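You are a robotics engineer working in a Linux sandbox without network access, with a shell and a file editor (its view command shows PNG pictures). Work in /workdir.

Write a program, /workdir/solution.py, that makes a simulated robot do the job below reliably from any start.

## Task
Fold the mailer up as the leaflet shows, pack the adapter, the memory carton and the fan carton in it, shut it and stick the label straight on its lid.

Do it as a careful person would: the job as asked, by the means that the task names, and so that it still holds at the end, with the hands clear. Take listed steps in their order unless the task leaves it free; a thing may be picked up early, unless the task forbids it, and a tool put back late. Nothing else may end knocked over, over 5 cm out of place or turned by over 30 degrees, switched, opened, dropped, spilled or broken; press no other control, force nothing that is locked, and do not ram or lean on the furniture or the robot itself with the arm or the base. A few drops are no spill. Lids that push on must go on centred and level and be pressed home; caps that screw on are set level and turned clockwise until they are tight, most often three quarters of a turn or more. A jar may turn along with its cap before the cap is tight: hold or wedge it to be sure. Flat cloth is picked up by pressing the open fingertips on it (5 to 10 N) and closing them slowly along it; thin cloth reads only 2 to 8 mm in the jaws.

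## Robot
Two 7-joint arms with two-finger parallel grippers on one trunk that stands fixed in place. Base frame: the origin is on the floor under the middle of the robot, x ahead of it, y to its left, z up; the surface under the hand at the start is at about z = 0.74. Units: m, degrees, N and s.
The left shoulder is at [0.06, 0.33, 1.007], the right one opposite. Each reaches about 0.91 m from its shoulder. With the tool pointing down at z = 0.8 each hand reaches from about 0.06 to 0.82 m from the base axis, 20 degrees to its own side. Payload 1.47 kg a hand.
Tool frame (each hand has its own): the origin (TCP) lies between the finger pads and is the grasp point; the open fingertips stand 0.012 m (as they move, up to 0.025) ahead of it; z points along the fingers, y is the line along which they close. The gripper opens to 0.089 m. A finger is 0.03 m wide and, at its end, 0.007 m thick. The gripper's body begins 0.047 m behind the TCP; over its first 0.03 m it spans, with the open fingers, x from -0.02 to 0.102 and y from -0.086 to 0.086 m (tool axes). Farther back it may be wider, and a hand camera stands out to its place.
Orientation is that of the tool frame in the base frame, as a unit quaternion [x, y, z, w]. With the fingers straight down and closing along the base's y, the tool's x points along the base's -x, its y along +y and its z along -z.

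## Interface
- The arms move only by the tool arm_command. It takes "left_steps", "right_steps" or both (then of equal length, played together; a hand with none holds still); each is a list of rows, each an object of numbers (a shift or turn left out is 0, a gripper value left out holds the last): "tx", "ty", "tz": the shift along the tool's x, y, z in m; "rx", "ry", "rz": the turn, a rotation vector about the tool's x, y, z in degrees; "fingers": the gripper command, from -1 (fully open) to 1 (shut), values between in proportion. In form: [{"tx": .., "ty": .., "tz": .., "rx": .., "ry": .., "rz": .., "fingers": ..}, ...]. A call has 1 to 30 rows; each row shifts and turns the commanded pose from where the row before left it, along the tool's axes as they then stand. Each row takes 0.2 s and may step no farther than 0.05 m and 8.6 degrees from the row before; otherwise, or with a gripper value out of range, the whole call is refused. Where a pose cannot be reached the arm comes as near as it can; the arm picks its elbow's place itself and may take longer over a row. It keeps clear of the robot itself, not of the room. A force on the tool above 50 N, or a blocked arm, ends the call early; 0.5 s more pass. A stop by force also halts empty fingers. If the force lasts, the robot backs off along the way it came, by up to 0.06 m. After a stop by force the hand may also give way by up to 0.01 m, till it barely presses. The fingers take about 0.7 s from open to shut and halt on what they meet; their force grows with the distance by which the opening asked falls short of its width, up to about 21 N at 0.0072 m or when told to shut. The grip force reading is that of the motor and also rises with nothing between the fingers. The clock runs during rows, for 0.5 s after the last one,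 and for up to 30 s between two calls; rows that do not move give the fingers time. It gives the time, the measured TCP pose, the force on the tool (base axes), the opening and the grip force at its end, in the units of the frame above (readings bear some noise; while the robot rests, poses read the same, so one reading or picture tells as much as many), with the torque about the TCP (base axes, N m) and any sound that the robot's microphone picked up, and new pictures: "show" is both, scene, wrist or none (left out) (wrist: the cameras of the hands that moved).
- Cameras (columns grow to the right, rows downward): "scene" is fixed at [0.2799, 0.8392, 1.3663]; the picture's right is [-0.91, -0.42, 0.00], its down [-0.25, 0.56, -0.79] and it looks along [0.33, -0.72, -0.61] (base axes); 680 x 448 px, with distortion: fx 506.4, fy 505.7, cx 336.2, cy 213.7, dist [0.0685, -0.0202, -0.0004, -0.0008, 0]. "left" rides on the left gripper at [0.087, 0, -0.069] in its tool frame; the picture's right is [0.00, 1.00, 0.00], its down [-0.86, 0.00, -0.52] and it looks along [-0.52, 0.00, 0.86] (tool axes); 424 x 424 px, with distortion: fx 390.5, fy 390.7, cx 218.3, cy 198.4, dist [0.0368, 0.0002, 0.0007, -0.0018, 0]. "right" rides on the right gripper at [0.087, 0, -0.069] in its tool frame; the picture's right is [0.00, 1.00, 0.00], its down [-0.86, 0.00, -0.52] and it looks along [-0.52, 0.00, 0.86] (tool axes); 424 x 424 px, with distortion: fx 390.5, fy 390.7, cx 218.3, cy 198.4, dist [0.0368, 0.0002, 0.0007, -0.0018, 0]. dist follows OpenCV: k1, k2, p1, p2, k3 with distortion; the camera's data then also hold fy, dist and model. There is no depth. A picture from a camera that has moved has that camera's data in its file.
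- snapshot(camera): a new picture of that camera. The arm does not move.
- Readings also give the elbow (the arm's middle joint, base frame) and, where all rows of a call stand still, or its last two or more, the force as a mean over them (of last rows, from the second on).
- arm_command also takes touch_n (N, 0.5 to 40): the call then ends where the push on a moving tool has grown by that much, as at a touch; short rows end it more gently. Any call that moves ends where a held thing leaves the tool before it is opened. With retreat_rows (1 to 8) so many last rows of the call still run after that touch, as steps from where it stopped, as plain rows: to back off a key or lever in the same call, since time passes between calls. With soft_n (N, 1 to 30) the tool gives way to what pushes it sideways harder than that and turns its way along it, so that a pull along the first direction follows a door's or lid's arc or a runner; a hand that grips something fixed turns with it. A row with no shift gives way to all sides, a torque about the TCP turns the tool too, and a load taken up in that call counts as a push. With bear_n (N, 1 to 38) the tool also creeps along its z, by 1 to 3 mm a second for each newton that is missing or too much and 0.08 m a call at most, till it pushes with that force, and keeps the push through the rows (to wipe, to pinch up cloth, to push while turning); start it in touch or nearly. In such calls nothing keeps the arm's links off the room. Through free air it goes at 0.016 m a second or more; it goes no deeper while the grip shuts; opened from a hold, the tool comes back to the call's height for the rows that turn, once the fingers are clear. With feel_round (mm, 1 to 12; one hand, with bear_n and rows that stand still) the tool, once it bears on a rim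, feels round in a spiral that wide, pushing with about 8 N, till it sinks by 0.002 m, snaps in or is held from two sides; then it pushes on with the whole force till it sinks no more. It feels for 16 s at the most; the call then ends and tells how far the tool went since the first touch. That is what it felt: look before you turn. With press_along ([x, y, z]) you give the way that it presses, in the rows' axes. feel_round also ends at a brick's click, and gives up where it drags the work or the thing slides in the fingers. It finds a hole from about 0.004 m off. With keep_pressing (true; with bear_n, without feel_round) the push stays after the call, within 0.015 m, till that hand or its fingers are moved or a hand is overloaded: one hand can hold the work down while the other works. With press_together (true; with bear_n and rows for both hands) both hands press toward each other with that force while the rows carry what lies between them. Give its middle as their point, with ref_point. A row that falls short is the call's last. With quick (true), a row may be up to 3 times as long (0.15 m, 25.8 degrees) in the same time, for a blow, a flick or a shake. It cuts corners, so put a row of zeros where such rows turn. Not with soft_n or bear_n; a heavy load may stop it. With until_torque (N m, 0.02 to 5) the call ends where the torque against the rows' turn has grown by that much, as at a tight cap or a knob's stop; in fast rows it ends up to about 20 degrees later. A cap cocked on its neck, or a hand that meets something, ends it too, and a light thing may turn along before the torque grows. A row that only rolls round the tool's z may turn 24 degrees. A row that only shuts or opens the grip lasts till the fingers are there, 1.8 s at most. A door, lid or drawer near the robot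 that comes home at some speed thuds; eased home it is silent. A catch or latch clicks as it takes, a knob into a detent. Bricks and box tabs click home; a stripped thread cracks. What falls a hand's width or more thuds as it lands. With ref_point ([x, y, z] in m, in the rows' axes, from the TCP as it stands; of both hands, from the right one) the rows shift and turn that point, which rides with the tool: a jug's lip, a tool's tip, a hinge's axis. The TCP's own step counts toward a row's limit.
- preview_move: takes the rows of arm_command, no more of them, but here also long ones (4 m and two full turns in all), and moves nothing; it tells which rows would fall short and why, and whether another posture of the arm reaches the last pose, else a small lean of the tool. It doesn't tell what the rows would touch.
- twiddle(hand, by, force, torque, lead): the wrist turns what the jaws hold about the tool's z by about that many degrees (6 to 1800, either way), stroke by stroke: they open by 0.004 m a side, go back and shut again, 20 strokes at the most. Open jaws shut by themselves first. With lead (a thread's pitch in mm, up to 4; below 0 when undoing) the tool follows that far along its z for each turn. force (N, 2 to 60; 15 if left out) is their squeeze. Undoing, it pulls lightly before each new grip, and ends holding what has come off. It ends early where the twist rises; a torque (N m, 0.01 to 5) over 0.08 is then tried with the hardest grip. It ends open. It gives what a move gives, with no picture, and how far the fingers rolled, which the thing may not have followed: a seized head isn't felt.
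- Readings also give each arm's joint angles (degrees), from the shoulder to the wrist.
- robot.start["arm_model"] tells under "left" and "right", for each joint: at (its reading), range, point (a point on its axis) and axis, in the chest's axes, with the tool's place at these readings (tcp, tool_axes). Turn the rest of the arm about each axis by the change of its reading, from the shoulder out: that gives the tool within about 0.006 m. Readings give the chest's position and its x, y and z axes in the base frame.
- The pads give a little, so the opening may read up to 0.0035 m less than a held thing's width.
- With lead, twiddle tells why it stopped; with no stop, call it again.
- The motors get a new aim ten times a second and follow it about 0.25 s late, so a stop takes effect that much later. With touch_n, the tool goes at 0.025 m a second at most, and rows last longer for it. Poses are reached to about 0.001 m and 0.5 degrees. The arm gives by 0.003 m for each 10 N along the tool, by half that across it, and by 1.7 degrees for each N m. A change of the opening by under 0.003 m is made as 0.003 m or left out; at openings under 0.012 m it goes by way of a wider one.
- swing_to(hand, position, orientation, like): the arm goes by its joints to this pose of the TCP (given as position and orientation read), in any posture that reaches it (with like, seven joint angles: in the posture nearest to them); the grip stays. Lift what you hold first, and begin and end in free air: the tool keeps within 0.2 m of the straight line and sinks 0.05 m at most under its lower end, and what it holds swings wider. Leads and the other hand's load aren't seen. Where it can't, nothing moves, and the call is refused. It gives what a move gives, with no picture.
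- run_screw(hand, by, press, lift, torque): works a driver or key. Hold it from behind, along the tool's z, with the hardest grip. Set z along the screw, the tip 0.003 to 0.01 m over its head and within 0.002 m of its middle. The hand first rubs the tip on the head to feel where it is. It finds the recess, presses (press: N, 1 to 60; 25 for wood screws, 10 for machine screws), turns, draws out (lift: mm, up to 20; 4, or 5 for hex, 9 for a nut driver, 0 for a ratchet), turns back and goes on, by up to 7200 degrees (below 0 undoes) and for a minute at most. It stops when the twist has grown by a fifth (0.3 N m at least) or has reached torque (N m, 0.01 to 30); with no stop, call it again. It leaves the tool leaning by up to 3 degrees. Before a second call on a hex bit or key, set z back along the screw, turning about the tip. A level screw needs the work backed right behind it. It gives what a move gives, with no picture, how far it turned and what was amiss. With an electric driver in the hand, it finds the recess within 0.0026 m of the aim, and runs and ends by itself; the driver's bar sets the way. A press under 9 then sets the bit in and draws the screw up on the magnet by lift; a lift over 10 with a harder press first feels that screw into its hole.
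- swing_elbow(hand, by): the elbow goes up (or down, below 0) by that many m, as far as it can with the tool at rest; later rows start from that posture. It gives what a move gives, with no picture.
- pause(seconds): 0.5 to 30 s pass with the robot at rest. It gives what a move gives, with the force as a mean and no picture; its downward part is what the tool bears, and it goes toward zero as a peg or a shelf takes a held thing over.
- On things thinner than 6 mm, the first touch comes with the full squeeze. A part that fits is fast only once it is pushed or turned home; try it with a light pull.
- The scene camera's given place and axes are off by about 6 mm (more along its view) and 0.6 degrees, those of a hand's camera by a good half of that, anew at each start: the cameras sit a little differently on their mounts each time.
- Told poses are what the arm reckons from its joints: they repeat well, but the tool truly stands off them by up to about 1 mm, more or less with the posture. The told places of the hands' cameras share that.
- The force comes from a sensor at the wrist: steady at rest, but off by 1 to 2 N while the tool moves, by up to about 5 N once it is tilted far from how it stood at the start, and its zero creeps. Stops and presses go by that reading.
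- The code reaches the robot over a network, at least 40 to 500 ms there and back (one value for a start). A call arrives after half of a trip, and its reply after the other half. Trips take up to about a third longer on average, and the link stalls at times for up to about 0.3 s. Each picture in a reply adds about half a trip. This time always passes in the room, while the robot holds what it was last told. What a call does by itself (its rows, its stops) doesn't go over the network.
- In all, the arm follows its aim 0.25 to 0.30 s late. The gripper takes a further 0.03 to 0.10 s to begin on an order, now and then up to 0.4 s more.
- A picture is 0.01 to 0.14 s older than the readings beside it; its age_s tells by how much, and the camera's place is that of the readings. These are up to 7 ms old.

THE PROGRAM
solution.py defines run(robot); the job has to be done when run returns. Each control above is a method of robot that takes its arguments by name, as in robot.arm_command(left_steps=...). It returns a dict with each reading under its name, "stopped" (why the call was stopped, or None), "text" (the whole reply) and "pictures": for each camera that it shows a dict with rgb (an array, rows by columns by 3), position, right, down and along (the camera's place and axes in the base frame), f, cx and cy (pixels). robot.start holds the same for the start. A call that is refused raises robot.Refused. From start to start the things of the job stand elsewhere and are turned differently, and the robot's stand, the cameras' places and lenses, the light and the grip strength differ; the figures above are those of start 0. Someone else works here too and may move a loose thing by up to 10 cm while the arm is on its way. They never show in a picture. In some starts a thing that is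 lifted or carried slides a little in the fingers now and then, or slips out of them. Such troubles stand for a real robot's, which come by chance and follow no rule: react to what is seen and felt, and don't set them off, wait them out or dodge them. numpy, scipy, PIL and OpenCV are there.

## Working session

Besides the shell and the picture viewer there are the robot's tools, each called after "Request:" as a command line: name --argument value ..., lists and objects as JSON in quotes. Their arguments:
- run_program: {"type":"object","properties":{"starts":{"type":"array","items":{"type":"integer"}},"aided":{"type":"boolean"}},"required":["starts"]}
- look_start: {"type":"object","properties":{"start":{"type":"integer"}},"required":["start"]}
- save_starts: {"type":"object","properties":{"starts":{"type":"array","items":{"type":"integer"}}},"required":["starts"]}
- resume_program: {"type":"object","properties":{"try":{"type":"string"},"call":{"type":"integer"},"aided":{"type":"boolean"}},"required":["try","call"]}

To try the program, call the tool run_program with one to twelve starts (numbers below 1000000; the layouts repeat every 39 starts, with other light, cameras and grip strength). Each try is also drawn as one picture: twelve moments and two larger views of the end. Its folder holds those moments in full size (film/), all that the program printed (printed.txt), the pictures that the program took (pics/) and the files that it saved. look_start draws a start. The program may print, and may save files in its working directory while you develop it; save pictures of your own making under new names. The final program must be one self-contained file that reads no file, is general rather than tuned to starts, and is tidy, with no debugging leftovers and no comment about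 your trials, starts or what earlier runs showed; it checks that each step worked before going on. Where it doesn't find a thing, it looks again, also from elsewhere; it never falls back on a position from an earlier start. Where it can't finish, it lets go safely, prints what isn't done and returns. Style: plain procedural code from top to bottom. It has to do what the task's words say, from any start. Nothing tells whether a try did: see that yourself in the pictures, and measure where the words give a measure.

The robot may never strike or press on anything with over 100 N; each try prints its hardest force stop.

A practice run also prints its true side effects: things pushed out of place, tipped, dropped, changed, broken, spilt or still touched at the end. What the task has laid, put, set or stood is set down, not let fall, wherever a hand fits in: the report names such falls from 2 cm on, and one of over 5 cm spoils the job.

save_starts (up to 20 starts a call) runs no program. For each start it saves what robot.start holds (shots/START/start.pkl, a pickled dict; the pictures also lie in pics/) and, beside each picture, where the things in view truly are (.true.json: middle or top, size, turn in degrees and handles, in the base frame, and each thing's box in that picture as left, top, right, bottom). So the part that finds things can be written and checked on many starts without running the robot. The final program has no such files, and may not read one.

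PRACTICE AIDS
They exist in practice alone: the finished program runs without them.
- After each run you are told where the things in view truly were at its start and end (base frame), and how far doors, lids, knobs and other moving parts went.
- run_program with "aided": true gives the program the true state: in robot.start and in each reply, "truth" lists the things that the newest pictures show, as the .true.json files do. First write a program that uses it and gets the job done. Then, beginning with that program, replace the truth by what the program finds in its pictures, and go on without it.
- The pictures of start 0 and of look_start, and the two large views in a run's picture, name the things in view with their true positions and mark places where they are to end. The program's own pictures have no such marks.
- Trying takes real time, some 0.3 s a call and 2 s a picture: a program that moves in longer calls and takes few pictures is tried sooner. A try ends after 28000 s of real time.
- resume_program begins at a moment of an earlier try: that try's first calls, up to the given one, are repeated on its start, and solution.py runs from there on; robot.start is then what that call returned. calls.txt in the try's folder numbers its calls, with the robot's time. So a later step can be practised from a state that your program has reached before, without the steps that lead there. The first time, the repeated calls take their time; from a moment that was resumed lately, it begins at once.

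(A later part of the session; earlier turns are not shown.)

```bash
cd /workdir && ls && wc -l src/*.py solution.py && cat r1.py && cat mk final
```

```text
ed
final
kin.py
lg
lib0.py
lib1.py
mk
mockall
mockr
pics
r1.py
r2.py
r_survey.py
runs
s01_end.png
s01_trouble.png
s02_end.png
s02_trouble.png
s03_end.png
s04_end.png
s04_trouble.png
s05_end.png
s06_end.png
s07_end.png
s08_end.png
s09_end.png
s10_end.png
s11_end.png
s12_end.png
s13_end.png
s13_trouble.png
s14_end.png
s15_end.png
s16_end.png
s17_end.png
s18_end.png
s19_end.png
s20_end.png
s21_end.png
s22_end.png
s23_end.png
s24_end.png
s25_end.png
s26_end.png
s27_end.png
s28_end.png
s29_end.png
s30_end.png
shots
solution.py
src
src_bak3
src_bak4
src_bak5
start0
tools
v
   397 src/a_motion.py
   297 src/b_vision.py
   135 src/b_zlook.py
   321 src/c_fold.py
   159 src/d_pack.py
    64 src/dbg.py
    88 src/e_lid.py
   116 src/f_label.py
    79 src/g_run.py
  1658 solution.py
  3314 total

#!/bin/bash
# usage: ./mk run_file [try call]
cd /workdir; cat src/a_motion.py src/dbg.py $(ls src/[b-y]_*.py) $1 > solution.py
python3 - "$2" "$3" >> solution.py <<'P'
import sys,glob
t,n=sys.argv[1:]
print('RESUME =',(int(n),open(glob.glob(f'runs/{t}*/state{n}.pkl')[0],'rb').read()) if t else None)
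P
python3 -c "import ast;ast.parse(open('solution.py').read())"
#!/usr/bin/env python3
# builds the final solution.py (no debug lines) and lints it
import glob,ast,re,sys,builtins
t=''.join(open(f).read().rstrip('\n')+'\n' for f in sorted(glob.glob('/workdir/src/[a-y]_*.py')))
t=''.join(l for l in t.splitlines(True) if not l.rstrip().endswith('#D'))
open(sys.argv[1] if sys.argv[1:] else '/workdir/solution.py','w').write(t)
tree=ast.parse(t)
loads={n.id for n in ast.walk(tree) if isinstance(n,ast.Name) and isinstance(n.ctx,ast.Load)}
defs={n.id for n in ast.walk(tree) if isinstance(n,ast.Name) and not isinstance(n.ctx,ast.Load)}|{n.name for n in ast.walk(tree) if isinstance(n,(ast.FunctionDef,ast.ClassDef,ast.ExceptHandler)) and n.name}|{n.asname or n.name for n in ast.walk(tree) if isinstance(n,ast.alias)}|{n.arg for n in ast.walk(tree) if isinstance(n,ast.arg)}
print('unused',defs-loads,'undefined',loads-defs-set(dir(builtins)))
import symtable
def walk(tb,G):
    for s in tb.get_symbols():
        if tb.get_type()!='module' and s.is_global() and s.get_name() not in G and not hasattr(builtins,s.get_name()): print('undefined',tb.get_name(),s.get_name())
    for c in tb.get_children(): walk(c,G)
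tb=symtable.symtable(t,'s','exec');ns={};exec(t,ns);walk(tb,ns)
print(len(t.splitlines()),'lines; long:',[i+1 for i,l in enumerate(t.splitlines()) if len(l)>120],'blank',re.findall(r'\n{4,}',t))
```

Request:
run_program --starts '[160,165,171,178]'

```text
start 160: the program ran to its end; ended at 1177 s after 715 calls; force stops 0; side effects: fan carton was let fall 4 cm into its place; picture: runs/105_start160/film.png
truly, at the start (base frame, m): mailer middle [0.44, 0.252, 0.741], turned -107.0 degrees; adapter middle [0.477, 0.554, 0.758], turned -69.0 degrees; mailer inside top [0.443, 0.25, 0.743], turned -107.0 degrees; memory carton middle [0.406, 0.528, 0.754], turned -69.0 degrees; fan carton middle [0.33, 0.499, 0.755], turned -69.0 degrees; label middle [0.504, -0.14, 0.815], turned -74.0 degrees; mailer right inner wall middle [0.383, 0.066, 0.741], turned to 0.0 degrees (shut 90.0, open 0.0); mailer right back ear middle [0.491, 0.114, 0.741], turned to 0.0 degrees (shut 90.0, open 0.0); mailer right wall top middle [0.393, 0.099, 0.741], turned to 0.0 degrees (shut 90.0, open 0.0); mailer right outer wall middle [0.403, 0.132, 0.741], turned to -0.0 degrees (shut 90.0, open 0.0); label feeder middle [0.54, -0.13, 0.777], turned -74.0 degrees; mailer right lid wing middle [0.581, 0.098, 0.741], turned to 0.0 degrees (shut 90.0, open 0.0); grey work tray middle [0.4, 0.526, 0.744], turned -69.0 degrees; mailer left inner wall middle [0.497, 0.437, 0.741], turned to 0.0 degrees (shut 90.0, open 0.0); mailer left front ear middle [0.388, 0.389, 0.741], turned to -0.0 degrees (shut 90.0, open 0.0); mailer left wall top middle [0.486, 0.404, 0.741], turned to 0.0 degrees (shut 90.0, open 0.0)
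truly, at the end (base frame, m): label middle [0.505, 0.101, 0.804], turned -87.0 degrees; label feeder middle [0.54, -0.13, 0.777], turned -74.0 degrees; mailer right wall top middle [0.511, 0.033, 0.805], turned to 86.0 degrees (shut 90.0, open 0.0); mailer left wall top middle [0.502, 0.214, 0.805], turned to 84.7 degrees (shut 90.0, open 0.0); mailer right outer wall middle [0.511, 0.03, 0.773], turned to 89.6 degrees (shut 90.0, open 0.0); mailer right lid wing middle [0.511, 0.043, 0.779], turned to 93.8 degrees (shut 90.0, open 0.0); mailer right inner wall middle [0.51, 0.037, 0.774], turned to 93.3 degrees (shut 90.0, open 0.0); mailer left lid wing middle [0.503, 0.205, 0.779], turned to 91.5 degrees (shut 90.0, open 0.0); mailer left outer wall middle [0.501, 0.217, 0.773], turned to 89.6 degrees (shut 90.0, open 0.0); mailer left inner wall middle [0.502, 0.21, 0.774], turned to 94.6 degrees (shut 90.0, open 0.0); mailer lid middle [0.507, 0.124, 0.802], turned to 91.5 degrees (shut 90.0, open 0.0); mailer front wall middle [0.447, 0.121, 0.773], turned to 89.4 degrees (shut 90.0, open 0.0); mailer tuck flap middle [0.45, 0.121, 0.772], turned to 88.1 degrees (shut 90.0, open 0.0); mailer back wall middle [0.565, 0.127, 0.773], turned to 90.8 degrees (shut 90.0, open 0.0); grey work tray middle [0.4, 0.526, 0.744], turned -69.0 degrees; yellow plug middle [0.529, -0.364, 0.746], turned 10.0 degrees
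truly, parts that move: mailer right inner wall turns from 90 (shut) to 0 (open) degrees: 0 at the start, 0 to 110 on the way, 93.3 at the end; mailer right back ear turns from 90 (shut) to 0 (open) degrees: 0 at the start, -71.5 to 157 on the way, 89.5 at the end; mailer right wall top turns from 90 (shut) to 0 (open) degrees: 0 at the start, -0.1 to 99.5 on the way, 86 at the end; mailer right outer wall turns from 90 (shut) to 0 (open) degrees: -0 at the start, -0 to 90.4 on the way, 89.6 at the end; mailer right lid wing turns from 90 (shut) to 0 (open) degrees: 0 at the start, 0 to 164.4 on the way, 93.8 at the end; mailer left inner wall turns from 90 (shut) to 0 (open) degrees: 0 at the start, 0 to 110.6 on the way, 94.6 at the end; mailer left front ear turns from 90 (shut) to 0 (open) degrees: -0 at the start, -1.4 to 154.6 on the way, 89.5 at the end; mailer left wall top turns from 90 (shut) to 0 (open) degrees: 0 at the start, 0 to 99.4 on the way, 84.7 at the end
The mailer is folded, packed, shut and labelled.

start 165: the program ran to its end; ended at 1072 s after 634 calls; force stops 0; side effects: none; picture: runs/105_start165/film.png
truly, at the start (base frame, m): mailer middle [0.559, 0.122, 0.741], turned -82.0 degrees; adapter middle [0.473, 0.404, 0.758], turned 93.0 degrees; mailer inside top [0.563, 0.122, 0.743], turned -82.0 degrees; memory carton middle [0.549, 0.408, 0.754], turned 93.0 degrees; fan carton middle [0.629, 0.411, 0.755], turned 93.0 degrees; label middle [0.691, -0.186, 0.815], turned -126.0 degrees; mailer right front ear middle [0.488, -0.006, 0.741], turned to -0.0 degrees (shut 90.0, open 0.0); grey work tray middle [0.555, 0.408, 0.744], turned 93.0 degrees; mailer right wall top middle [0.582, -0.036, 0.741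], turned to 0.0 degrees (shut 90.0, open 0.0); mailer right outer wall middle [0.577, -0.002, 0.741], turned to -0.0 degrees (shut 90.0, open 0.0); mailer left inner wall middle [0.532, 0.314, 0.741], turned to 0.0 degrees (shut 90.0, open 0.0); mailer right inner wall middle [0.587, -0.07, 0.741], turned to 0.0 degrees (shut 90.0, open 0.0); mailer front wall middle [0.47, 0.109, 0.741], turned to 0.0 degrees (shut 90.0, open 0.0); mailer left wall top middle [0.537, 0.28, 0.741], turned to 0.0 degrees (shut 90.0, open 0.0); mailer left outer wall middle [0.542, 0.246, 0.741], turned to -0.0 degrees (shut 90.0, open 0.0); mailer left front ear middle [0.455, 0.224, 0.741], turned to -0.0 degrees (shut 90.0, open 0.0)
truly, at the end (base frame, m): label middle [0.514, 0.005, 0.804], turned -88.0 degrees; mailer right wall top middle [0.518, -0.065, 0.805], turned to 84.4 degrees (shut 90.0, open 0.0); mailer left wall top middle [0.51, 0.115, 0.805], turned to 85.2 degrees (shut 90.0, open 0.0); mailer right outer wall middle [0.518, -0.069, 0.773], turned to 89.6 degrees (shut 90.0, open 0.0); mailer right lid wing middle [0.518, -0.055, 0.779], turned to 93.9 degrees (shut 90.0, open 0.0); mailer right inner wall middle [0.517, -0.061, 0.774], turned to 94.9 degrees (shut 90.0, open 0.0); mailer left lid wing middle [0.512, 0.107, 0.779], turned to 90.5 degrees (shut 90.0, open 0.0); mailer left outer wall middle [0.51, 0.118, 0.773], turned to 89.6 degrees (shut 90.0, open 0.0); mailer left inner wall middle [0.511, 0.111, 0.774], turned to 94.1 degrees (shut 90.0, open 0.0); mailer lid middle [0.515, 0.025, 0.802], turned to 91.5 degrees (shut 90.0, open 0.0); mailer front wall middle [0.455, 0.023, 0.773], turned to 89.4 degrees (shut 90.0, open 0.0); mailer tuck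 flap middle [0.458, 0.023, 0.772], turned to 88.1 degrees (shut 90.0, open 0.0); label feeder middle [0.721, -0.208, 0.777], turned -126.0 degrees; mailer back wall middle [0.573, 0.027, 0.773], turned to 90.8 degrees (shut 90.0, open 0.0); grey work tray middle [0.555, 0.408, 0.744], turned 93.0 degrees; blue plug middle [0.479, -0.471, 0.744], turned 2.0 degrees
truly, parts that move: mailer right front ear turns from 90 (shut) to 0 (open) degrees: -0 at the start, -1.5 to 155.7 on the way, 89.5 at the end; mailer right wall top turns from 90 (shut) to 0 (open) degrees: 0 at the start, -0.1 to 99.5 on the way, 84.4 at the end; mailer right outer wall turns from 90 (shut) to 0 (open) degrees: -0 at the start, -0.5 to 90.4 on the way, 89.6 at the end; mailer left inner wall turns from 90 (shut) to 0 (open) degrees: 0 at the start, 0 to 110.2 on the way, 94.1 at the end; mailer right inner wall turns from 90 (shut) to 0 (open) degrees: 0 at the start, 0 to 110.5 on the way, 94.9 at the end; mailer front wall turns from 90 (shut) to 0 (open) degrees: 0 at the start, 0 to 125.3 on the way, 89.4 at the end; mailer left wall top turns from 90 (shut) to 0 (open) degrees: 0 at the start, 0 to 99.4 on the way, 85.2 at the end; mailer left outer wall turns from 90 (shut) to 0 (open) degrees: -0 at the start, -0 to 90.4 on the way, 89.6 at the end
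The mailer is folded, packed, shut and labelled.

start 171: the program ran to its end; ended at 1462 s after 702 calls; force stops 0; side effects: none; picture: runs/105_start171/film.png
truly, at the start (base frame, m): mailer middle [0.393, 0.154, 0.741], turned -54.0 degrees; adapter middle [0.308, 0.461, 0.758], turned 127.0 degrees; mailer inside top [0.397, 0.156, 0.743], turned -54.0 degrees; memory carton middle [0.369, 0.506, 0.754], turned 127.0 degrees; fan carton middle [0.434, 0.555, 0.755], turned 127.0 degrees; label middle [0.616, -0.11, 0.815], turned -68.0 degrees; mailer right outer wall middle [0.466, 0.052, 0.741], turned to -0.0 degrees (shut 90.0, open 0.0); mailer right wall top middle [0.486, 0.024, 0.741], turned to 0.0 degrees (shut 90.0, open 0.0); mailer right inner wall middle [0.506, -0.004, 0.741], turned to 0.0 degrees (shut 90.0, open 0.0); mailer right front ear middle [0.388, 0.008, 0.741], turned to -0.0 degrees (shut 90.0, open 0.0); mailer right back ear middle [0.533, 0.112, 0.741], turned to 0.0 degrees (shut 90.0, open 0.0); mailer front wall middle [0.32, 0.102, 0.741], turned to 0.0 degrees (shut 90.0, open 0.0); grey work tray middle [0.374, 0.51, 0.744], turned 127.0 degrees; mailer back wall middle [0.467, 0.207, 0.741], turned to -0.0 degrees (shut 90.0, open 0.0); mailer right lid wing middle [0.601, 0.173, 0.741], turned to 0.0 degrees (shut 90.0, open 0.0); label feeder middle [0.65, -0.096, 0.777], turned -68.0 degrees
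truly, at the end (base frame, m): mailer middle [0.51, 0.125, 0.741], turned -88.0 degrees; label middle [0.512, 0.103, 0.804], turned -89.0 degrees; mailer right wall top middle [0.512, 0.034, 0.805], turned to 84.4 degrees (shut 90.0, open 0.0); mailer left wall top middle [0.507, 0.215, 0.804], turned to 91.3 degrees (shut 90.0, open 0.0); mailer right outer wall middle [0.512, 0.031, 0.773], turned to 89.6 degrees (shut 90.0, open 0.0); mailer right lid wing middle [0.513, 0.045, 0.779], turned to 96.3 degrees (shut 90.0, open 0.0); mailer right inner wall middle [0.512, 0.038, 0.774], turned to 94.9 degrees (shut 90.0, open 0.0); label feeder middle [0.65, -0.096, 0.777], turned -68.0 degrees; mailer left lid wing middle [0.508, 0.205, 0.779], turned to 93.0 degrees (shut 90.0, open 0.0); mailer left outer wall middle [0.507, 0.218, 0.773], turned to 89.6 degrees (shut 90.0, open 0.0); mailer left inner wall middle [0.507, 0.211, 0.773], turned to 88.0 degrees (shut 90.0, open 0.0); mailer lid middle [0.51, 0.125, 0.802], turned to 91.5 degrees (shut 90.0, open 0.0); mailer front wall middle [0.45, 0.123, 0.773], turned to 89.4 degrees (shut 90.0, open 0.0); mailer tuck flap middle [0.453, 0.123, 0.772], turned to 88.1 degrees (shut 90.0, open 0.0); mailer back wall middle [0.568, 0.126, 0.773], turned to 90.8 degrees (shut 90.0, open 0.0); grey work tray middle [0.374, 0.51, 0.744], turned 127.0 degrees
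truly, parts that move: mailer right outer wall turns from 90 (shut) to 0 (open) degrees: -0 at the start, -0 to 90.4 on the way, 89.6 at the end; mailer right wall top turns from 90 (shut) to 0 (open) degrees: 0 at the start, -0.1 to 99.2 on the way, 84.4 at the end; mailer right inner wall turns from 90 (shut) to 0 (open) degrees: 0 at the start, 0 to 109.5 on the way, 94.9 at the end; mailer right front ear turns from 90 (shut) to 0 (open) degrees: -0 at the start, -1.5 to 155.2 on the way, 89.5 at the end; mailer right back ear turns from 90 (shut) to 0 (open) degrees: 0 at the start, -75.3 to 160.1 on the way, 89.5 at the end; mailer front wall turns from 90 (shut) to 0 (open) degrees: 0 at the start, 0 to 125.3 on the way, 89.4 at the end; mailer back wall turns from 90 (shut) to 0 (open) degrees: -0 at the start, -0 to 161.5 on the way, 90.8 at the end; mailer right lid wing turns from 90 (shut) to 0 (open) degrees: 0 at the start, 0 to 166.5 on the way, 96.3 at the end
The mailer is folded, packed, shut and labelled.

start 178: the program ran to its end; ended at 1039 s after 630 calls; force stops 0; side effects: none; picture: runs/105_start178/film.png
truly, at the start (base frame, m): mailer middle [0.452, 0.066, 0.741], turned -79.0 degrees; adapter middle [0.47, 0.455, 0.758], turned 85.0 degrees; mailer inside top [0.456, 0.067, 0.743], turned -79.0 degrees; memory carton middle [0.546, 0.448, 0.754], turned 85.0 degrees; fan carton middle [0.627, 0.442, 0.755], turned 85.0 degrees; label middle [0.609, -0.184, 0.815], turned -89.0 degrees; mailer right back ear middle [0.562, -0.03, 0.741], turned to 0.0 degrees (shut 90.0, open 0.0); mailer right outer wall middle [0.476, -0.057, 0.741], turned to -0.0 degrees (shut 90.0, open 0.0); mailer right wall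 top middle [0.483, -0.091, 0.741], turned to 0.0 degrees (shut 90.0, open 0.0); mailer back wall middle [0.541, 0.084, 0.741], turned to -0.0 degrees (shut 90.0, open 0.0); mailer right inner wall middle [0.49, -0.124, 0.741], turned to 0.0 degrees (shut 90.0, open 0.0); mailer right lid wing middle [0.649, -0.002, 0.741], turned to 0.0 degrees (shut 90.0, open 0.0); grey work tray middle [0.552, 0.448, 0.744], turned 85.0 degrees; mailer lid middle [0.628, 0.101, 0.741], turned to -0.0 degrees (shut 90.0, open 0.0); label feeder middle [0.646, -0.183, 0.777], turned -89.0 degrees; mailer right front ear middle [0.387, -0.065, 0.741], turned to -0.0 degrees (shut 90.0, open 0.0)
truly, at the end (base frame, m): label middle [0.523, 0.033, 0.804], turned -89.0 degrees; mailer right wall top middle [0.524, -0.039, 0.805], turned to 88.2 degrees (shut 90.0, open 0.0); mailer left wall top middle [0.52, 0.141, 0.805], turned to 85.1 degrees (shut 90.0, open 0.0); mailer right outer wall middle [0.524, -0.042, 0.773], turned to 89.6 degrees (shut 90.0, open 0.0); mailer right lid wing middle [0.524, -0.029, 0.779], turned to 94.4 degrees (shut 90.0, open 0.0); mailer right inner wall middle [0.524, -0.035, 0.774], turned to 91.1 degrees (shut 90.0, open 0.0); label feeder middle [0.646, -0.183, 0.777], turned -89.0 degrees; mailer left lid wing middle [0.521, 0.132, 0.779], turned to 92.4 degrees (shut 90.0, open 0.0); mailer left outer wall middle [0.52, 0.145, 0.773], turned to 89.6 degrees (shut 90.0, open 0.0); mailer left inner wall middle [0.52, 0.137, 0.774], turned to 94.3 degrees (shut 90.0, open 0.0); mailer lid middle [0.522, 0.051, 0.802], turned to 91.5 degrees (shut 90.0, open 0.0); mailer front wall middle [0.462, 0.05, 0.773], turned to 89.4 degrees (shut 90.0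, open 0.0); mailer tuck flap middle [0.465, 0.05, 0.772], turned to 88.1 degrees (shut 90.0, open 0.0); mailer back wall middle [0.58, 0.052, 0.773], turned to 90.8 degrees (shut 90.0, open 0.0); grey work tray middle [0.552, 0.448, 0.744], turned 85.0 degrees; red plug middle [0.504, -0.478, 0.745], turned 6.0 degrees
truly, parts that move: mailer right back ear turns from 90 (shut) to 0 (open) degrees: 0 at the start, -63.6 to 159.6 on the way, 89.5 at the end; mailer right outer wall turns from 90 (shut) to 0 (open) degrees: -0 at the start, -0.2 to 90.4 on the way, 89.6 at the end; mailer right wall top turns from 90 (shut) to 0 (open) degrees: 0 at the start, -0.1 to 99.5 on the way, 88.2 at the end; mailer back wall turns from 90 (shut) to 0 (open) degrees: -0 at the start, -0 to 158.8 on the way, 90.8 at the end; mailer right inner wall turns from 90 (shut) to 0 (open) degrees: 0 at the start, 0 to 109.6 on the way, 91.1 at the end; mailer right lid wing turns from 90 (shut) to 0 (open) degrees: 0 at the start, 0 to 164.7 on the way, 94.4 at the end; mailer lid turns from 90 (shut) to 0 (open) degrees: -0 at the start, -1.3 to 91.5 on the way, 91.5 at the end; mailer right front ear turns from 90 (shut) to 0 (open) degrees: -0 at the start, -1.5 to 156.4 on the way, 89.5 at the end
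The mailer is folded, packed, shut and labelled.
```

```bash
cd /workdir && ./lg 30 105 'TROUBLE|STOP|GAVE|SHORT|refused|thud|peeled|label [01]|enter|pre|press'; cat src/d_pack.py
```

```text
--- 105_start160
c105 label 0.86 [354 178 77] 33 err [0 0 0] 0.0
enter 1 cost 8.7 [99 -27 -38 125 142 -41 -18]
enter 1 cost 9.2 [41 -19 -2 129 27 51 120]
TROUBLE c402 a thing slipped out of the fingers pack bring path 0.9/-0.3/97
c616 label 0.86 [255 2 77] 14 err [0 0 0] 0.0
peeled [-0.2 0.1 -1.1] 0.3
c713 label 1.00 [20 -2 66] 180 err [0 0 0] 0.0
--- 105_start165
refused 488
peeled [0.2 -0.6 -0.2] 0.4
c632 label 1.00 [19 0 66] 180 err [0 0 0] 0.0
--- 105_start171
enter -1 cost 6.2 [-49 -73 -16 158 -143 -72 153]
enter 1 cost 8.7 [93 -34 -35 131 136 -43 -15]
TROUBLE c239 an ear has caught on the fingers fold_side fold_ears 0.2/0.1/93 0.2/0.1/93
peeled [0.1 -1.4 -1] 0.4
c700 label 1.00 [20 2 66] 180 err [0 0 0] 0.0
--- 105_start178
peeled [-0.4 0 -0.8] 0.5
c628 label 1.00 [19 1 66] 180 err [0 0 0] 0.0


# ---------------------------------------------------------------- Packing, with the left hand

FLOOR = 3       # the height of the box's floor
FARTHEST = 735  # how far from the shoulder an item can be picked up


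def distance_out(pose):
    return np.linalg.norm((pose[0] - shoulder(LEFT))[:2])


def spin(t, camera):
    """How far a camera direction is turned from the arm's own; the wrist cannot pass 180 degrees."""
    r = radial(LEFT, t)
    return np.degrees(np.arctan2(np.cross(r, camera)[2], r @ camera))


def upright(t, turn):
    """The hand pointing down at t with this spin, tipped outward only as far as the arm's length demands."""
    r = radial(LEFT, t)
    tipped = np.interp(distance_out(to_base(t, np.eye(3))), [695, FARTHEST], [0, 7])
    return t, rot(np.cross(r, Z), tipped) @ ori(-Z, rot(Z, turn) @ r)


def corners(name):
    return placed(to_work(*state['things'][name]), at_heights(top_outline(name), 0))


def rake(name, pose):
    """Hooks two fingertips behind an item that lies too far out and draws it toward the robot."""
    centre, axes = to_work(*pose)
    out = max(np.r_[axes.T[:2], -axes.T[:2]], key=lambda axis: axis @ radial(LEFT, centre))
    R = ori(unit(radial(LEFT, centre) + out) * sin(47) - Z * cos(47), Z)
    deeper = np.interp(distance_out(pose), [825, 845], [5, 0])
    t = centre + (abs(out @ axes) @ size(name) / 2 + 18 + deeper) * out + (3 - deeper) * Z
    pull = -(distance_out(pose) - 685) * out
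    enter(LEFT, [(t - 8 * out + 25 * Z, R), (t, R), (t + pull, R)], 34, above(drawn_in(LEFT, t, 680)))
    path(LEFT, [(t + 10 * Z, R), (t, R)], touch_n=4)
    go(LEFT, aim(LEFT)[0] + pull, step=5)
    go(LEFT, aim(LEFT)[0] + 10 * out + 200 * Z)


def within_reach(name):
    """Finds an item on the bench; where the hand could not take it, draws it nearer or moves the box away from it."""
    for _ in range(4):
        pose = find_thing(name)
        if distance_out(pose) > FARTHEST:
            rake(name, pose)
        elif (abs(to_work(*pose)[0][:2]) < (175, 135)).all():
            hold_front(RIGHT, 43)
            carry(RIGHT, choose_station(state['frame'][0][:2], ROOM_BOX))
            let_go(RIGHT)
            locate()
        else:
            return pose
    raise Trouble(f'the {name} is out of reach')


def in_box(name):
    """The pose of an item's top, or None if the item is not in the box."""
    pics = look(LEFT, [vec(-70, -25, 410), vec(30, -25, 410)], vec(0, -20, 0))
    for face in faces(name):
        state['face'][name] = face
        tops = [state['frame'][0] + (FLOOR + size(name)[2] + raised) * Z for raised in (0, 20)]
        guesses = [search_thing(name, unclaimed(pics[1], name), top, 70)[1] for top in tops]
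        score, pose = max((fit_thing(name, pics, guess) for guess in guesses), key=lambda fit: fit[0])
        report_thing(name, score, pose, pics[1], 1)  #D
        if score > MATCH and (abs(to_work(*pose)[0]) < (70, 45, 60)).all():
            state['things'][name] = pose
            return pose
    return None


def bring_ways(t, camera, inside):
    """Ways down to an item at t, from there to above the box, and down into it."""
    level, first, last = ori(-Z, -Y), spin(t, camera), spin(inside, -Y)
    last = np.clip(last + 360 * np.sign(first) * (abs(last) > 165), -140, 140)
    across = [upright(above(t, 60), first)]
    if (abs(t[:2]) >= (85, 58)).any():
        aside, front = vec(min(t[0], -250), t[1], 60), vec(-230, -20, 60)
        across += [upright(aside, (2 * first + last) / 3), upright((aside + front) / 2, (first + 2 * last) / 3),
                   upright(front, last), upright(front + [20, 0, 38], last), (vec(inside[0], -10, 98), level)]
    across.append((vec(inside[0], 0, min(86, across[-1][0][2])), level))
    return [upright(t + z * Z, first) for z in (100, 28, 0)], across, [(inside, level)]


def grip_place(name, x, y, top):
    """Where the fingertips go on an item; near the box's side walls they reach less deep."""
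    _, wide, high = size(name)
    lowest = (22 - 0.55 * max(0, 66 - abs(x) - wide / 2)) * (abs(x) < 85)
    return vec(x, y, max(top - max(12, high - 16), lowest) - shortening(wide))


def bring(name, pose, set_at):
    """Picks an item up and sets it down in the box."""
    long, wide, high = size(name)
    centre, axes = to_work(*pose)
    t, inside = grip_place(name, *centre), grip_place(name, set_at, 0, FLOOR + high)

    def cost(ways):
        toward_the_lid = ways[0][0][1][1, 0] * (abs(t[0]) < 190)
        return posture_for(LEFT, sum(ways, []))[0] + 50 * toward_the_lid

    turns = range(0, 360, 90 if long == wide and centre[2] < 22 else 180)
    down, across, into = min((bring_ways(t, rot(Z, turn) @ axes[:, 0], inside) for turn in turns), key=cost)
    enter(LEFT, down + across + into, wide + 18, above(drawn_in(LEFT, t)))
    confirm(RIGHT)
    score, now = fit_thing(name, [picture(LEFT)], pose)
    if score < 0.93: log('pre %.2f' % score, now[0] - pose[0])  #D
    if score < MATCH or np.linalg.norm(now[0] - pose[0]) > 5:
        raise Trouble(f'the {name} has moved')
    go(LEFT, *down[1])
    if go(LEFT, *down[2], touch_n=8) or abs(grip(LEFT, wide - 4) - wide) > 2.5:
        raise Trouble(f'the fingers did not get round the {name}')
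    state['lifted'].add(name)
    path(LEFT, across, laden=True)
    go(LEFT, inside, touch_n=5, laden=True)
    if tip(LEFT)[2] > inside[2] + 2: log('set', tip(-1), inside, '%.1f' % width(-1), state['reply']['left_grasp_force'])  #D
    grip(LEFT, wide + 6)
    go(LEFT, above(inside, max(55, high + 20)), step=15)


def slide_left(name, start, end):
    """Pushes an item along the box's floor with the shut fingers."""
    half, (t, R) = size(name)[1] / 2, aim(LEFT)
    behind = start + half + 16
    grip(LEFT, 0)
    path(LEFT, [(vec(behind, 0, z), R) for z in (t[2], np.interp(behind, [45, 62], [9, 15]))], step=15)
    path(LEFT, [(vec(end + half + x, 0, z), R) for x, z in ((12.5, 9), (20, 12))], step=5)


def packing_order():
    """The adapter goes in first, unless it lies out of reach behind the others."""
    return list(reversed(ITEMS) if distance_out(state['things']['adapter']) > FARTHEST else ITEMS)


def pack(name):
    """Packs an item to the right of those that are in."""
    edge = max([-72] + [corners(other)[:, 0].max() for other in state['packed']])
    last = len(state['packed']) == len(ITEMS) - 1
    pose = in_box(name) if name in state['lifted'] else None
    hemmed_in = pose and (abs(corners(name)[:, 0]).max() > 62 or abs(to_work(*pose)[1][0, 0]) > 0.4)
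    if not hemmed_in:
        pose = pose or within_reach(name)
        half = size(name)[1] / 2
        set_at = min(edge + half + (0.5 if last else np.interp(edge, [-28, -15], [22, 12])), 79 - half)
        bring(name, pose, set_at)
        if not last and set_at + half < 52:
            slide_left(name, set_at, edge + half)
        t, R = aim(LEFT)
        path(LEFT, [(above(t, 80), R), (vec(0, -25, 130), R)])
        go(LEFT, *upright(vec(-120, -60, 260), np.clip(spin(np.zeros(3), -Y), -120, 120)), step=45)
        locate()
        if not in_box(name):
            raise Trouble(f'the {name} is not in the box')
        if corners(name)[:, 1].min() < -53:
            raise Trouble(f'the {name} lies in the way of the flap')
    state['packed'].append(name)
```

```bash
cd /workdir && cat runs/105_start160/printed.txt | cut -c1-200 | sed -n 1,200p
```

```text
The mailer is folded, packed, shut and labelled.
```

```bash
cd /workdir && cat lg; ls runs/105_start160 | head -30; ./lg 200 105_start160 '.' | sed -n 1,200p | cut -c1-160
```

```text
#!/bin/bash
# usage: ./lg [lines] [pattern of run dirs; default: last run number]
n=$(ls /workdir/runs | tail -1 | cut -c1-3)
for d in /workdir/runs/${2:-$n}*; do echo "--- $(basename $d)"; cat $d/log.txt | grep -E "${3:-.}" | tr -s ' ' | sed 's/\. / /g;s/\.\]/]/g;s/\[ /[/g;s/ \]/]/g;s/-0\b\([^.]\)/0\1/g' | cut -c1-240 | tail -${1:-60}; done
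calls.txt
film
film.png
log.txt
m01.pkl
m05.pkl
m06.pkl
m07.pkl
m08.pkl
m09.pkl
m10.pkl
m11.pkl
m13.pkl
m15.pkl
m19.pkl
m21.pkl
m23.pkl
m24.pkl
m25.pkl
m27.pkl
pics
printed.txt
s01_trouble.png
s02_end.png
solution.py
state105.pkl
state191.pkl
state227.pkl
state284.pkl
state340.pkl
--- 105_start160
c44 box [438 251] -107.0 sh0.96 edge 302 11 11.2
== survey c46
c57 adapter 0.92 [-300 -52 30] 37 err [0 0 0] 0.0
c83 fan carton 0.32 [-281 278 25] 116 err [0 0 0] 0.0
c105 label 0.86 [354 178 77] 33 err [0 0 0] 0.0
c113 box [439 251] -107.1 sh0.97 
c137 box [355 135] -92.4 sh0.94 
c159 box [361 118] -90.3 sh0.94 
c191 box [424 188] -91.0 sh0.97 BW=37/ FW=64/ 
== crease_walls c191 2.1/-0.1/98 1.9/0.1/96 1.3/0.1/97
c227 box [424 190] -90.8 sh0.96 BW=95/ FW=56/ LBE=-33/ RBE=-33/ 
== overbend_back c227 0.7/0.1/95
enter 1 cost 8.7 [99 -27 -38 125 142 -41 -18]
 c270 l [-88 -19 72] F [0 -1 1] w0.0 click, click
c284 box [471 199] -88.5 sh0.97 L=0/ LOW=87/ LWT=92/ 
== fold_side c284 1.2/0.2/94 2.0/-0.4/97 w9.2
enter 1 cost 9.2 [41 -19 -2 129 27 51 120]
 c322 r [87 -20 73] F [-1 0 1] w0.0 click, click
c340 box [490 118] -88.1 sh0.98 L=0/ ROW=89/ RWT=89/ 
== fold_side c340 2.5/-0.1/94 3.4/-0.5/91 w9.2
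c351 adapter 0.92 [-435 0 30] 19 err [0 0 0] 0.0
c376 box [490 119] -88.1 sh0.98 
c383 adapter 1.00 [-48 -2 30] 89 err [0 0 0] 0.0
== pack c383 1.1/-0.3/97
TROUBLE c402 a thing slipped out of the fingers pack bring path 0.9/-0.3/97
 # 1 trouble 
c417 box [490 118] -88.1 sh0.98 BW=90/ FW=90/ 
c424 memory carton 0.00 [-55 -5 4] 96 err [0 0 0] 0.0
c424 memory carton bottom 0.00 [-49 -2 35] 90 err [0 0 0] 0.0
c424 memory carton side 0.00 [-40 -5 51] 89 err [0 0 0] 0.0
c460 box [490 118] -88.1 sh0.98 
c467 memory carton 1.00 [-4 -5 21] 90 err [0 0 0] 0.0
== pack c467 1.2/-0.4/97
set [43.2 1 53.3] [43.7 0 19.7] 53.5 7.3
c500 box [491 115] -88.0 sh0.98 
c507 fan carton 1.00 [45 -5 24] 90 err [0 0 0] 0.0
== pack c507 1.4/-0.3/97
c548 box [492 116] -88.2 sh0.98 L=1/ LLW=95/ TF=73/ 
== bend_lid c548 2.6/-0.0/93
c577 box [492 117] -88.4 sh1.00 L=-1/ RLW=93/ TF=71/ 
== bend_lid c577 1.7/-0.1/100
c604 box [495 116] -88.3 sh1.00 L=85/ 
== shut_lid c604 2.7/0.1/99
c616 label 0.86 [255 2 77] 14 err [0 0 0] 0.0
peeled [-0.2 0.1 -1.1] 0.3
== lay_label c650 3.0/-0.2/100
c707 box [506 123] -86.9 sh1.00 L=124/ 
 # 2 end 
c713 label 1.00 [20 -2 66] 180 err [0 0 0] 0.0
== smooth_label c715
```

```bash
cd /workdir && sed -n 392,412p runs/105_start160/calls.txt | cut -c1-260; cat src/a_motion.py
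```

```text
392 660.8 s arm_command
393 660.8 s snapshot
394 662.3 s arm_command
395 667.3 s swing_to
396 668.9 s arm_command
397 669.0 s snapshot
398 669.3 s snapshot
399 670.8 s arm_command
400 672.5 s arm_command
401 673.5 s arm_command
402 676.0 s arm_command
403 676.1 s snapshot
404 676.2 s snapshot
405 676.3 s snapshot
406 677.4 s arm_command
407 678.6 s arm_command
408 679.6 s arm_command
409 682.0 s arm_command
410 684.2 s swing_to
411 685.8 s arm_command
412 686.7 s arm_command
"""Folds a mailer from its flat blank, packs three items in it, shuts it and sticks the label on its lid.

Lengths are in mm and angles in degrees (joint angles in radians). A pose is a pair of a place and a matrix of axes.
A hand is named by its side s, and its place is that of its shut fingertips. Hand poses are given in the work frame,
which lies in the middle of the mailer's base: x to the right, y toward the lid, z up. A way is a list of hand poses,
each with an opening of the fingers if that changes. Poses of the mailer and of the things are in the base frame.
"""
import re
from contextlib import suppress

import cv2
import numpy as np
from scipy.ndimage import map_coordinates
from scipy.optimize import minimize
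from scipy.spatial.transform import Rotation

X, Y, Z = np.eye(3)
LEFT, RIGHT = -1, 1
HAND = {LEFT: 'left', RIGHT: 'right'}
BENCH = (740 * Z, np.eye(3))
TIP = 24.2      # how far the shut fingertips stand ahead of the TCP
OPEN = 89       # the widest opening
EMPTY = 0.15    # shut fingers that read less than this hold nothing
HIGH_UP = 300   # a height at which a hand clears the upright lid
TRIES = 4

state = {}      # the robot, its last reply and all that has been seen; set up by begin()


class Trouble(Exception):
    """A step did not work."""


class FellShort(Trouble):
    """An arm could not take a pose."""


# ---------------------------------------------------------------- Geometry

def vec(*numbers):
    return np.array(numbers, float)


def unit(v):
    return np.asarray(v, float) / np.linalg.norm(v)


def cos(angle):
    return np.cos(np.radians(angle))


def sin(angle):
    return np.sin(np.radians(angle))


def rot(axis, angle):
    return cv2.Rodrigues(unit(axis) * np.radians(angle))[0]


def rotvec(R):
    return Rotation.from_matrix(R).as_rotvec()


def yaw_of(R):
    return np.degrees(np.arctan2(R[1, 0], R[0, 0]))


def pose_at(x, y, yaw, z=BENCH[0][2]):
    return vec(x, y, z), rot(Z, yaw)


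def placed(pose, points):
    return pose[0] + points @ pose[1].T


def shifted(pose, by):
    return pose[0] + by, pose[1]


def hinged(pose, point, axis, angle):
    Q = rot(axis, angle)
    return point + Q @ (pose[0] - point), Q @ pose[1]


def between(a, b, share):
    return a[0] + (b[0] - a[0]) * share, a[1] @ cv2.Rodrigues(rotvec(a[1].T @ b[1]) * share)[0]


def span(a, b, step):
    """Even steps from a (left out) to b."""
    return np.linspace(a, b, max(1, int(np.ceil(abs(b - a) / step))) + 1)[1:]


def poses_toward(a, b, step, turn):
    """Even poses from a (left out) to b, no farther apart than this step and this turn."""
    angle = np.degrees(np.linalg.norm(rotvec(a[1].T @ b[1])))
    count = max(1, np.ceil(max(np.linalg.norm(b[0] - a[0]) / step, angle / turn) - 1e-6))
    return [between(a, b, share) for share in span(0, 1, 1 / count)]


def rectangle(x0, x1, y0, y1):
    return [(x0, y0), (x1, y0), (x1, y1), (x0, y1)]


def along_outline(outline, step):
    ends = np.array(outline, float)
    return np.array([a + (b - a) * share for a, b in zip(ends, np.roll(ends, -1, 0))
                     for share in span(0, 1, step / np.linalg.norm(b - a))])


def at_heights(points, *heights):
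    return np.vstack([np.c_[points, np.full(len(points), z)] for z in heights])


def ori(z, x):
    """Tool axes with the fingers along z and the camera as near x as can be."""
    z = unit(z)
    x = unit(x - z * np.dot(x, z))
    return np.stack([x, np.cross(z, x), z], 1)


def leaning(s, out, near, camera):
    """Tool axes that point down, with the wrist tipped out to its own side and toward the robot by these angles."""
    return ori(rot(X, near) @ vec(-s * sin(out), 0, -cos(out)), camera)


def shortening(opening):
    """How far the fingertips stand behind their shut place at this opening."""
    return 54.26 - np.sqrt(55 ** 2 - (opening / 2 - 9) ** 2)


def standoff(n, R):
    """How far from the middle of a panel with normal n the shut fingertips stand when they touch it."""
    a, b, c = n @ R
    return 1.5 + 16 * abs(a) + max(6.5 * abs(b), 12.5 * abs(b) + 10 * c)


def to_base(t, R):
    origin, axes = state['frame']
    return origin + axes @ t, axes @ R


def to_work(p, R):
    origin, axes = state['frame']
    return (p - origin) @ axes, axes.T @ R


# ---------------------------------------------------------------- The arms' postures

LINKS = np.array([(0, 0, 0), (0, 0, 293), (52.5, 0, 0), (-77.5, 0, 342.5), (0, 0, 0), (-76, 0, 97),
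                  (0, 0, 149.8 + TIP)])
LOW = np.radians([-175, -116, -175, -3, -175, -95, -175])
HIGH = np.radians([175, 118, 175, 181, 175, 178, 175])
POSTURES = ((0, 0, 70), (-35, 0, 70), (35, 0, 70), (0, 70, 50), (0, -70, 50), (0, 120, -40), (0, -120, -40))


def shoulder(s):
    return vec(60, -330 * s, 1007)


def forward(s, q):
    """Fingertip place, tool axes, Jacobian and joint places of an arm."""
    R, p, places, axes = np.eye(3), shoulder(s), [], []
    for j in range(7):
        places.append(p)
        c, n = np.cos(q[j]), np.sin(q[j])
        if j % 2:
            axes.append(R[:, 1])
            R = R @ np.array([[c, 0, n], [0, 1, 0], [-n, 0, c]])
        else:
            axes.append(s * R[:, 2])
            R = R @ np.array([[c, -s * n, 0], [s * n, c, 0], [0, 0, 1]])
        p = p + R @ LINKS[j]
    places, axes = np.array(places), np.array(axes)
    return p, R * [-1, -1, 1], np.vstack([np.cross(axes, p - places).T, 300 * axes.T]), places


def inverse(s, goal, q, rounds=40):
    """Joint angles near q that reach a pose of the base frame, or None."""
    for _ in range(rounds):
        p, R, J, _ = forward(s, q)
        miss = np.r_[goal[0] - p, 300 * cv2.Rodrigues(goal[1] @ R.T)[0].ravel()]
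        if miss @ miss < 1:
            return q
        change = J.T @ np.linalg.solve(J @ J.T + (10 + 0.3 * miss @ miss) * np.eye(6), miss)
        q = np.clip(q + change * min(1, 0.4 / abs(change).max()), LOW + 0.05, HIGH - 0.05)
    return None


def awkwardness(s, q):
    """Grows near joint limits and singular postures, with a stretched arm, a low elbow and a low or flipped wrist."""
    if q is None:
        return np.inf
    J, places = forward(s, q)[2:]
    near = np.maximum(0, 0.6 - np.minimum(q - LOW, HIGH - q)) / 0.3
    stiff = max(0, 60 - np.linalg.svd(J, compute_uv=False)[-1]) / 18
    stretched = max(0, 0.95 - q[3]) / 0.2
    elbow = (1300 - places[3][2]) / 60 + abs(q[2]) / 3
    wrist = max(0, 900 - places[5][2]) / 40 + 2 * (q[5] < 0)
    return near @ near + stiff ** 2 + stretched ** 2 + elbow + wrist


def posture_for(s, way):
    """The least awkwardness with which an arm follows a whole way, and the joint angles to begin it with."""
    way = [to_base(*pose[:2]) for pose in way]
    dense = [pose for a, b in zip(way, way[1:]) for pose in poses_toward(a, b, 30, 6)]
    x, y, _ = way[0][0] - shoulder(s)
    bearing = s * np.degrees(np.arctan2(y, x))
    best = (np.inf, None)
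    for swivel, wrist, pitch in POSTURES:
        for roll in (-90, 90):
            q = first = inverse(s, way[0], np.radians([bearing - swivel, 15, swivel, 110, wrist, pitch, roll]))
            worst = awkwardness(s, q)
            for pose in dense:
                if worst >= best[0]:
                    break
                q = inverse(s, pose, q, 12)
                worst = max(worst, awkwardness(s, q))
            if worst < best[0]:
                best = (worst, first)
    return best


def easiest(choices, ways_of, handicap=0):
    """The choice (a hand and more arguments of ways_of) whose ways go most easily; later ones bear a handicap."""
    costs = [posture_for(choice[0], sum(ways_of(*choice), []))[0] + k * handicap for k, choice in enumerate(choices)]
    return choices[np.argmin(costs)]


def from_shoulder(s, t):
    return (t - to_work(shoulder(s), np.eye(3))[0]) * [1, 1, 0]


def radial(s, t):
    return unit(from_shoulder(s, t))


def drawn_in(s, t, reach=540):
    """The place t, drawn toward the shoulder till it is within easy reach."""
    return t - radial(s, t) * max(0, np.linalg.norm(from_shoulder(s, t)) - reach)


def hover(s):
    """Where a hand waits, beside and above the mailer."""
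    return drawn_in(s, vec(230 * s, -40, HIGH_UP))


def above(t, height=HIGH_UP):
    return vec(t[0], t[1], max(t[2], height))


# ---------------------------------------------------------------- Readings and moves

def reading(s, what):
    return np.array(state['reply'][f'{HAND[s]}_{what}'])


def measured(s):
    """The measured pose of a hand in the base frame."""
    R = Rotation.from_quat(reading(s, 'orientation')).as_matrix()
    return 1000 * reading(s, 'position') + TIP * R[:, 2], R


def aim(s):
    """The commanded pose of a hand."""
    return to_work(*state['aim'][s])


def tip(s):
    """The measured place of a hand."""
    return to_work(*measured(s))[0]


def width(s):
    return 1000 * reading(s, 'width')


def command(s, rows, **options):
    state['reply'] = state['robot'].arm_command(**{HAND[s] + '_steps': rows}, **options)
    return state['reply']


def fingers(opening):
    return {} if opening is None else {'fingers': float(np.clip(1 - opening / 44.45, -1, 1))}


def row(a, b):
    """The command row that leads from one pose to the next."""
    shift = a[1].T @ (b[0] - a[0] - TIP * (b[1][:, 2] - a[1][:, 2])) / 1000
    turn = np.degrees(rotvec(a[1].T @ b[1]))
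    return dict(zip(('tx', 'ty', 'tz', 'rx', 'ry', 'rz'), np.r_[shift, turn].tolist()), **fingers(b[2]))


def path(s, way, step=35, turn=7, laden=False, **options):
    """Takes a hand along a way. Returns whether a touch ended it."""
    poses = [state['aim'][s]]
    for pose in way:
        opening = pose[2] if len(pose) > 2 else None
        poses += [(p, R, opening) for p, R in poses_toward(poses[-1], to_base(*pose[:2]), step, turn)]
    poses = poses[1:]
    while poses:
        rows = [row(a, b) for a, b in zip([state['aim'][s]] + poses, poses[:30])]
        reply = command(s, rows, **options)
        stopped, short = reply['stopped'], 'short' in reply['text']
        state['aim'][s] = measured(s) if stopped or short else poses[len(rows) - 1][:2]
        trace([s])  #D
        if short:
            raise FellShort('an arm fell short of its aim')
        if stopped and 'left the tool' in stopped:
            if laden:
                raise Trouble('a thing slipped out of the fingers')
            # Card that springs away from the fingers also ends a call: go on from that row.
            rest = poses[int((re.findall(r'row (\d+)', stopped) or [len(rows)])[0]) - 1:]
            return path(s, [(*to_work(p, R), opening) for p, R, opening in rest], step, turn, **options)
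        if stopped:
            if 'as much as was asked' not in stopped:
                raise Trouble('a hand met something')
            return True
        poses = poses[30:]
    return False


def go(s, t, R=None, opening=None, **options):
    return path(s, [(t, aim(s)[1] if R is None else R, opening)], **options)


def grip(s, opening):
    """Drives the fingers to an opening. Returns the width at which they halt."""
    command(s, [fingers(opening)])
    trace([s])  #D
    return width(s)


def pause(seconds):
    state['reply'] = state['robot'].pause(seconds=seconds)


def swing(s, pose, q):
    """Takes an arm by its joints to a pose, in the posture nearest to q."""
    p, R = to_base(*pose)
    state['reply'] = state['robot'].swing_to(hand=HAND[s], position=((p - TIP * R[:, 2]) / 1000).tolist(),
                                             orientation=Rotation.from_matrix(R).as_quat().tolist(),
                                             like=np.degrees(q).tolist())
    state['aim'][s] = measured(s) if state['reply']['stopped'] else (p, R)
    trace([s])  #D


def enter(s, way, opening, via=None):
    """Brings a raised hand to the start of a way, in a posture that suits all of it."""
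    via = (hover(s) if via is None else via, way[0][1])
    _, q = posture_for(s, [via] + way)
    if q is None:
        raise Trouble('a place is out of reach')
    if _ > 6: log('enter', s, 'cost %.1f' % _, np.degrees(q).round())  #D
    try:
        swing(s, via, q)
    except state['robot'].Refused:
        log('refused', state['robot'].n)  #D
        go(s, aim(s)[0] + [80 * s, 0, 100])
        swing(s, shifted(via, [80 * s, 0, 100]), q)
        go(s, *via)
    go(s, *way[0][:2], opening, step=45)


def withdraw(s, distance=70):
    """Draws a hand back along its fingers."""
    t, R = aim(s)
    with suppress(FellShort):
        go(s, t - distance * R[:, 2])
    state['aim'][s] = measured(s)


def park(s):
    """Raises a hand and takes it aside; where the arm cannot go straight, it changes its posture."""
    try:
        go(s, above(aim(s)[0], 200), step=45)
        go(s, hover(s), opening=OPEN, step=45)
    except FellShort:
        with suppress(FellShort):
            go(s, above(aim(s)[0]))
        enter(s, [(hover(s), ori(-Z, Y))], OPEN)


def press(s, t, push, level=False):
    """Presses down at t and keeps pressing; with level, the hand rolls till both fingers bear."""
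    go(s, t + 8 * Z)
    if not go(s, t - 15 * Z, touch_n=4):
        raise Trouble('the fingers felt no card')
    twist = 0
    for _ in range(4 if level else 1):
        down = (-Z @ aim(s)[1]).tolist()
        command(s, [{'rx': 2 * twist}] + [{}] * 5, bear_n=push, keep_pressing=True, press_along=down)
        if state['reply']['stopped']: log('press', _, state['reply']['stopped'][:150])  #D
        state['aim'][s] = measured(s)
        twist = float(reading(s, 'torque') @ state['aim'][s][1][:, 0])
    if state['reply']['stopped']:
        raise Trouble('the card gave way under the fingers')
```

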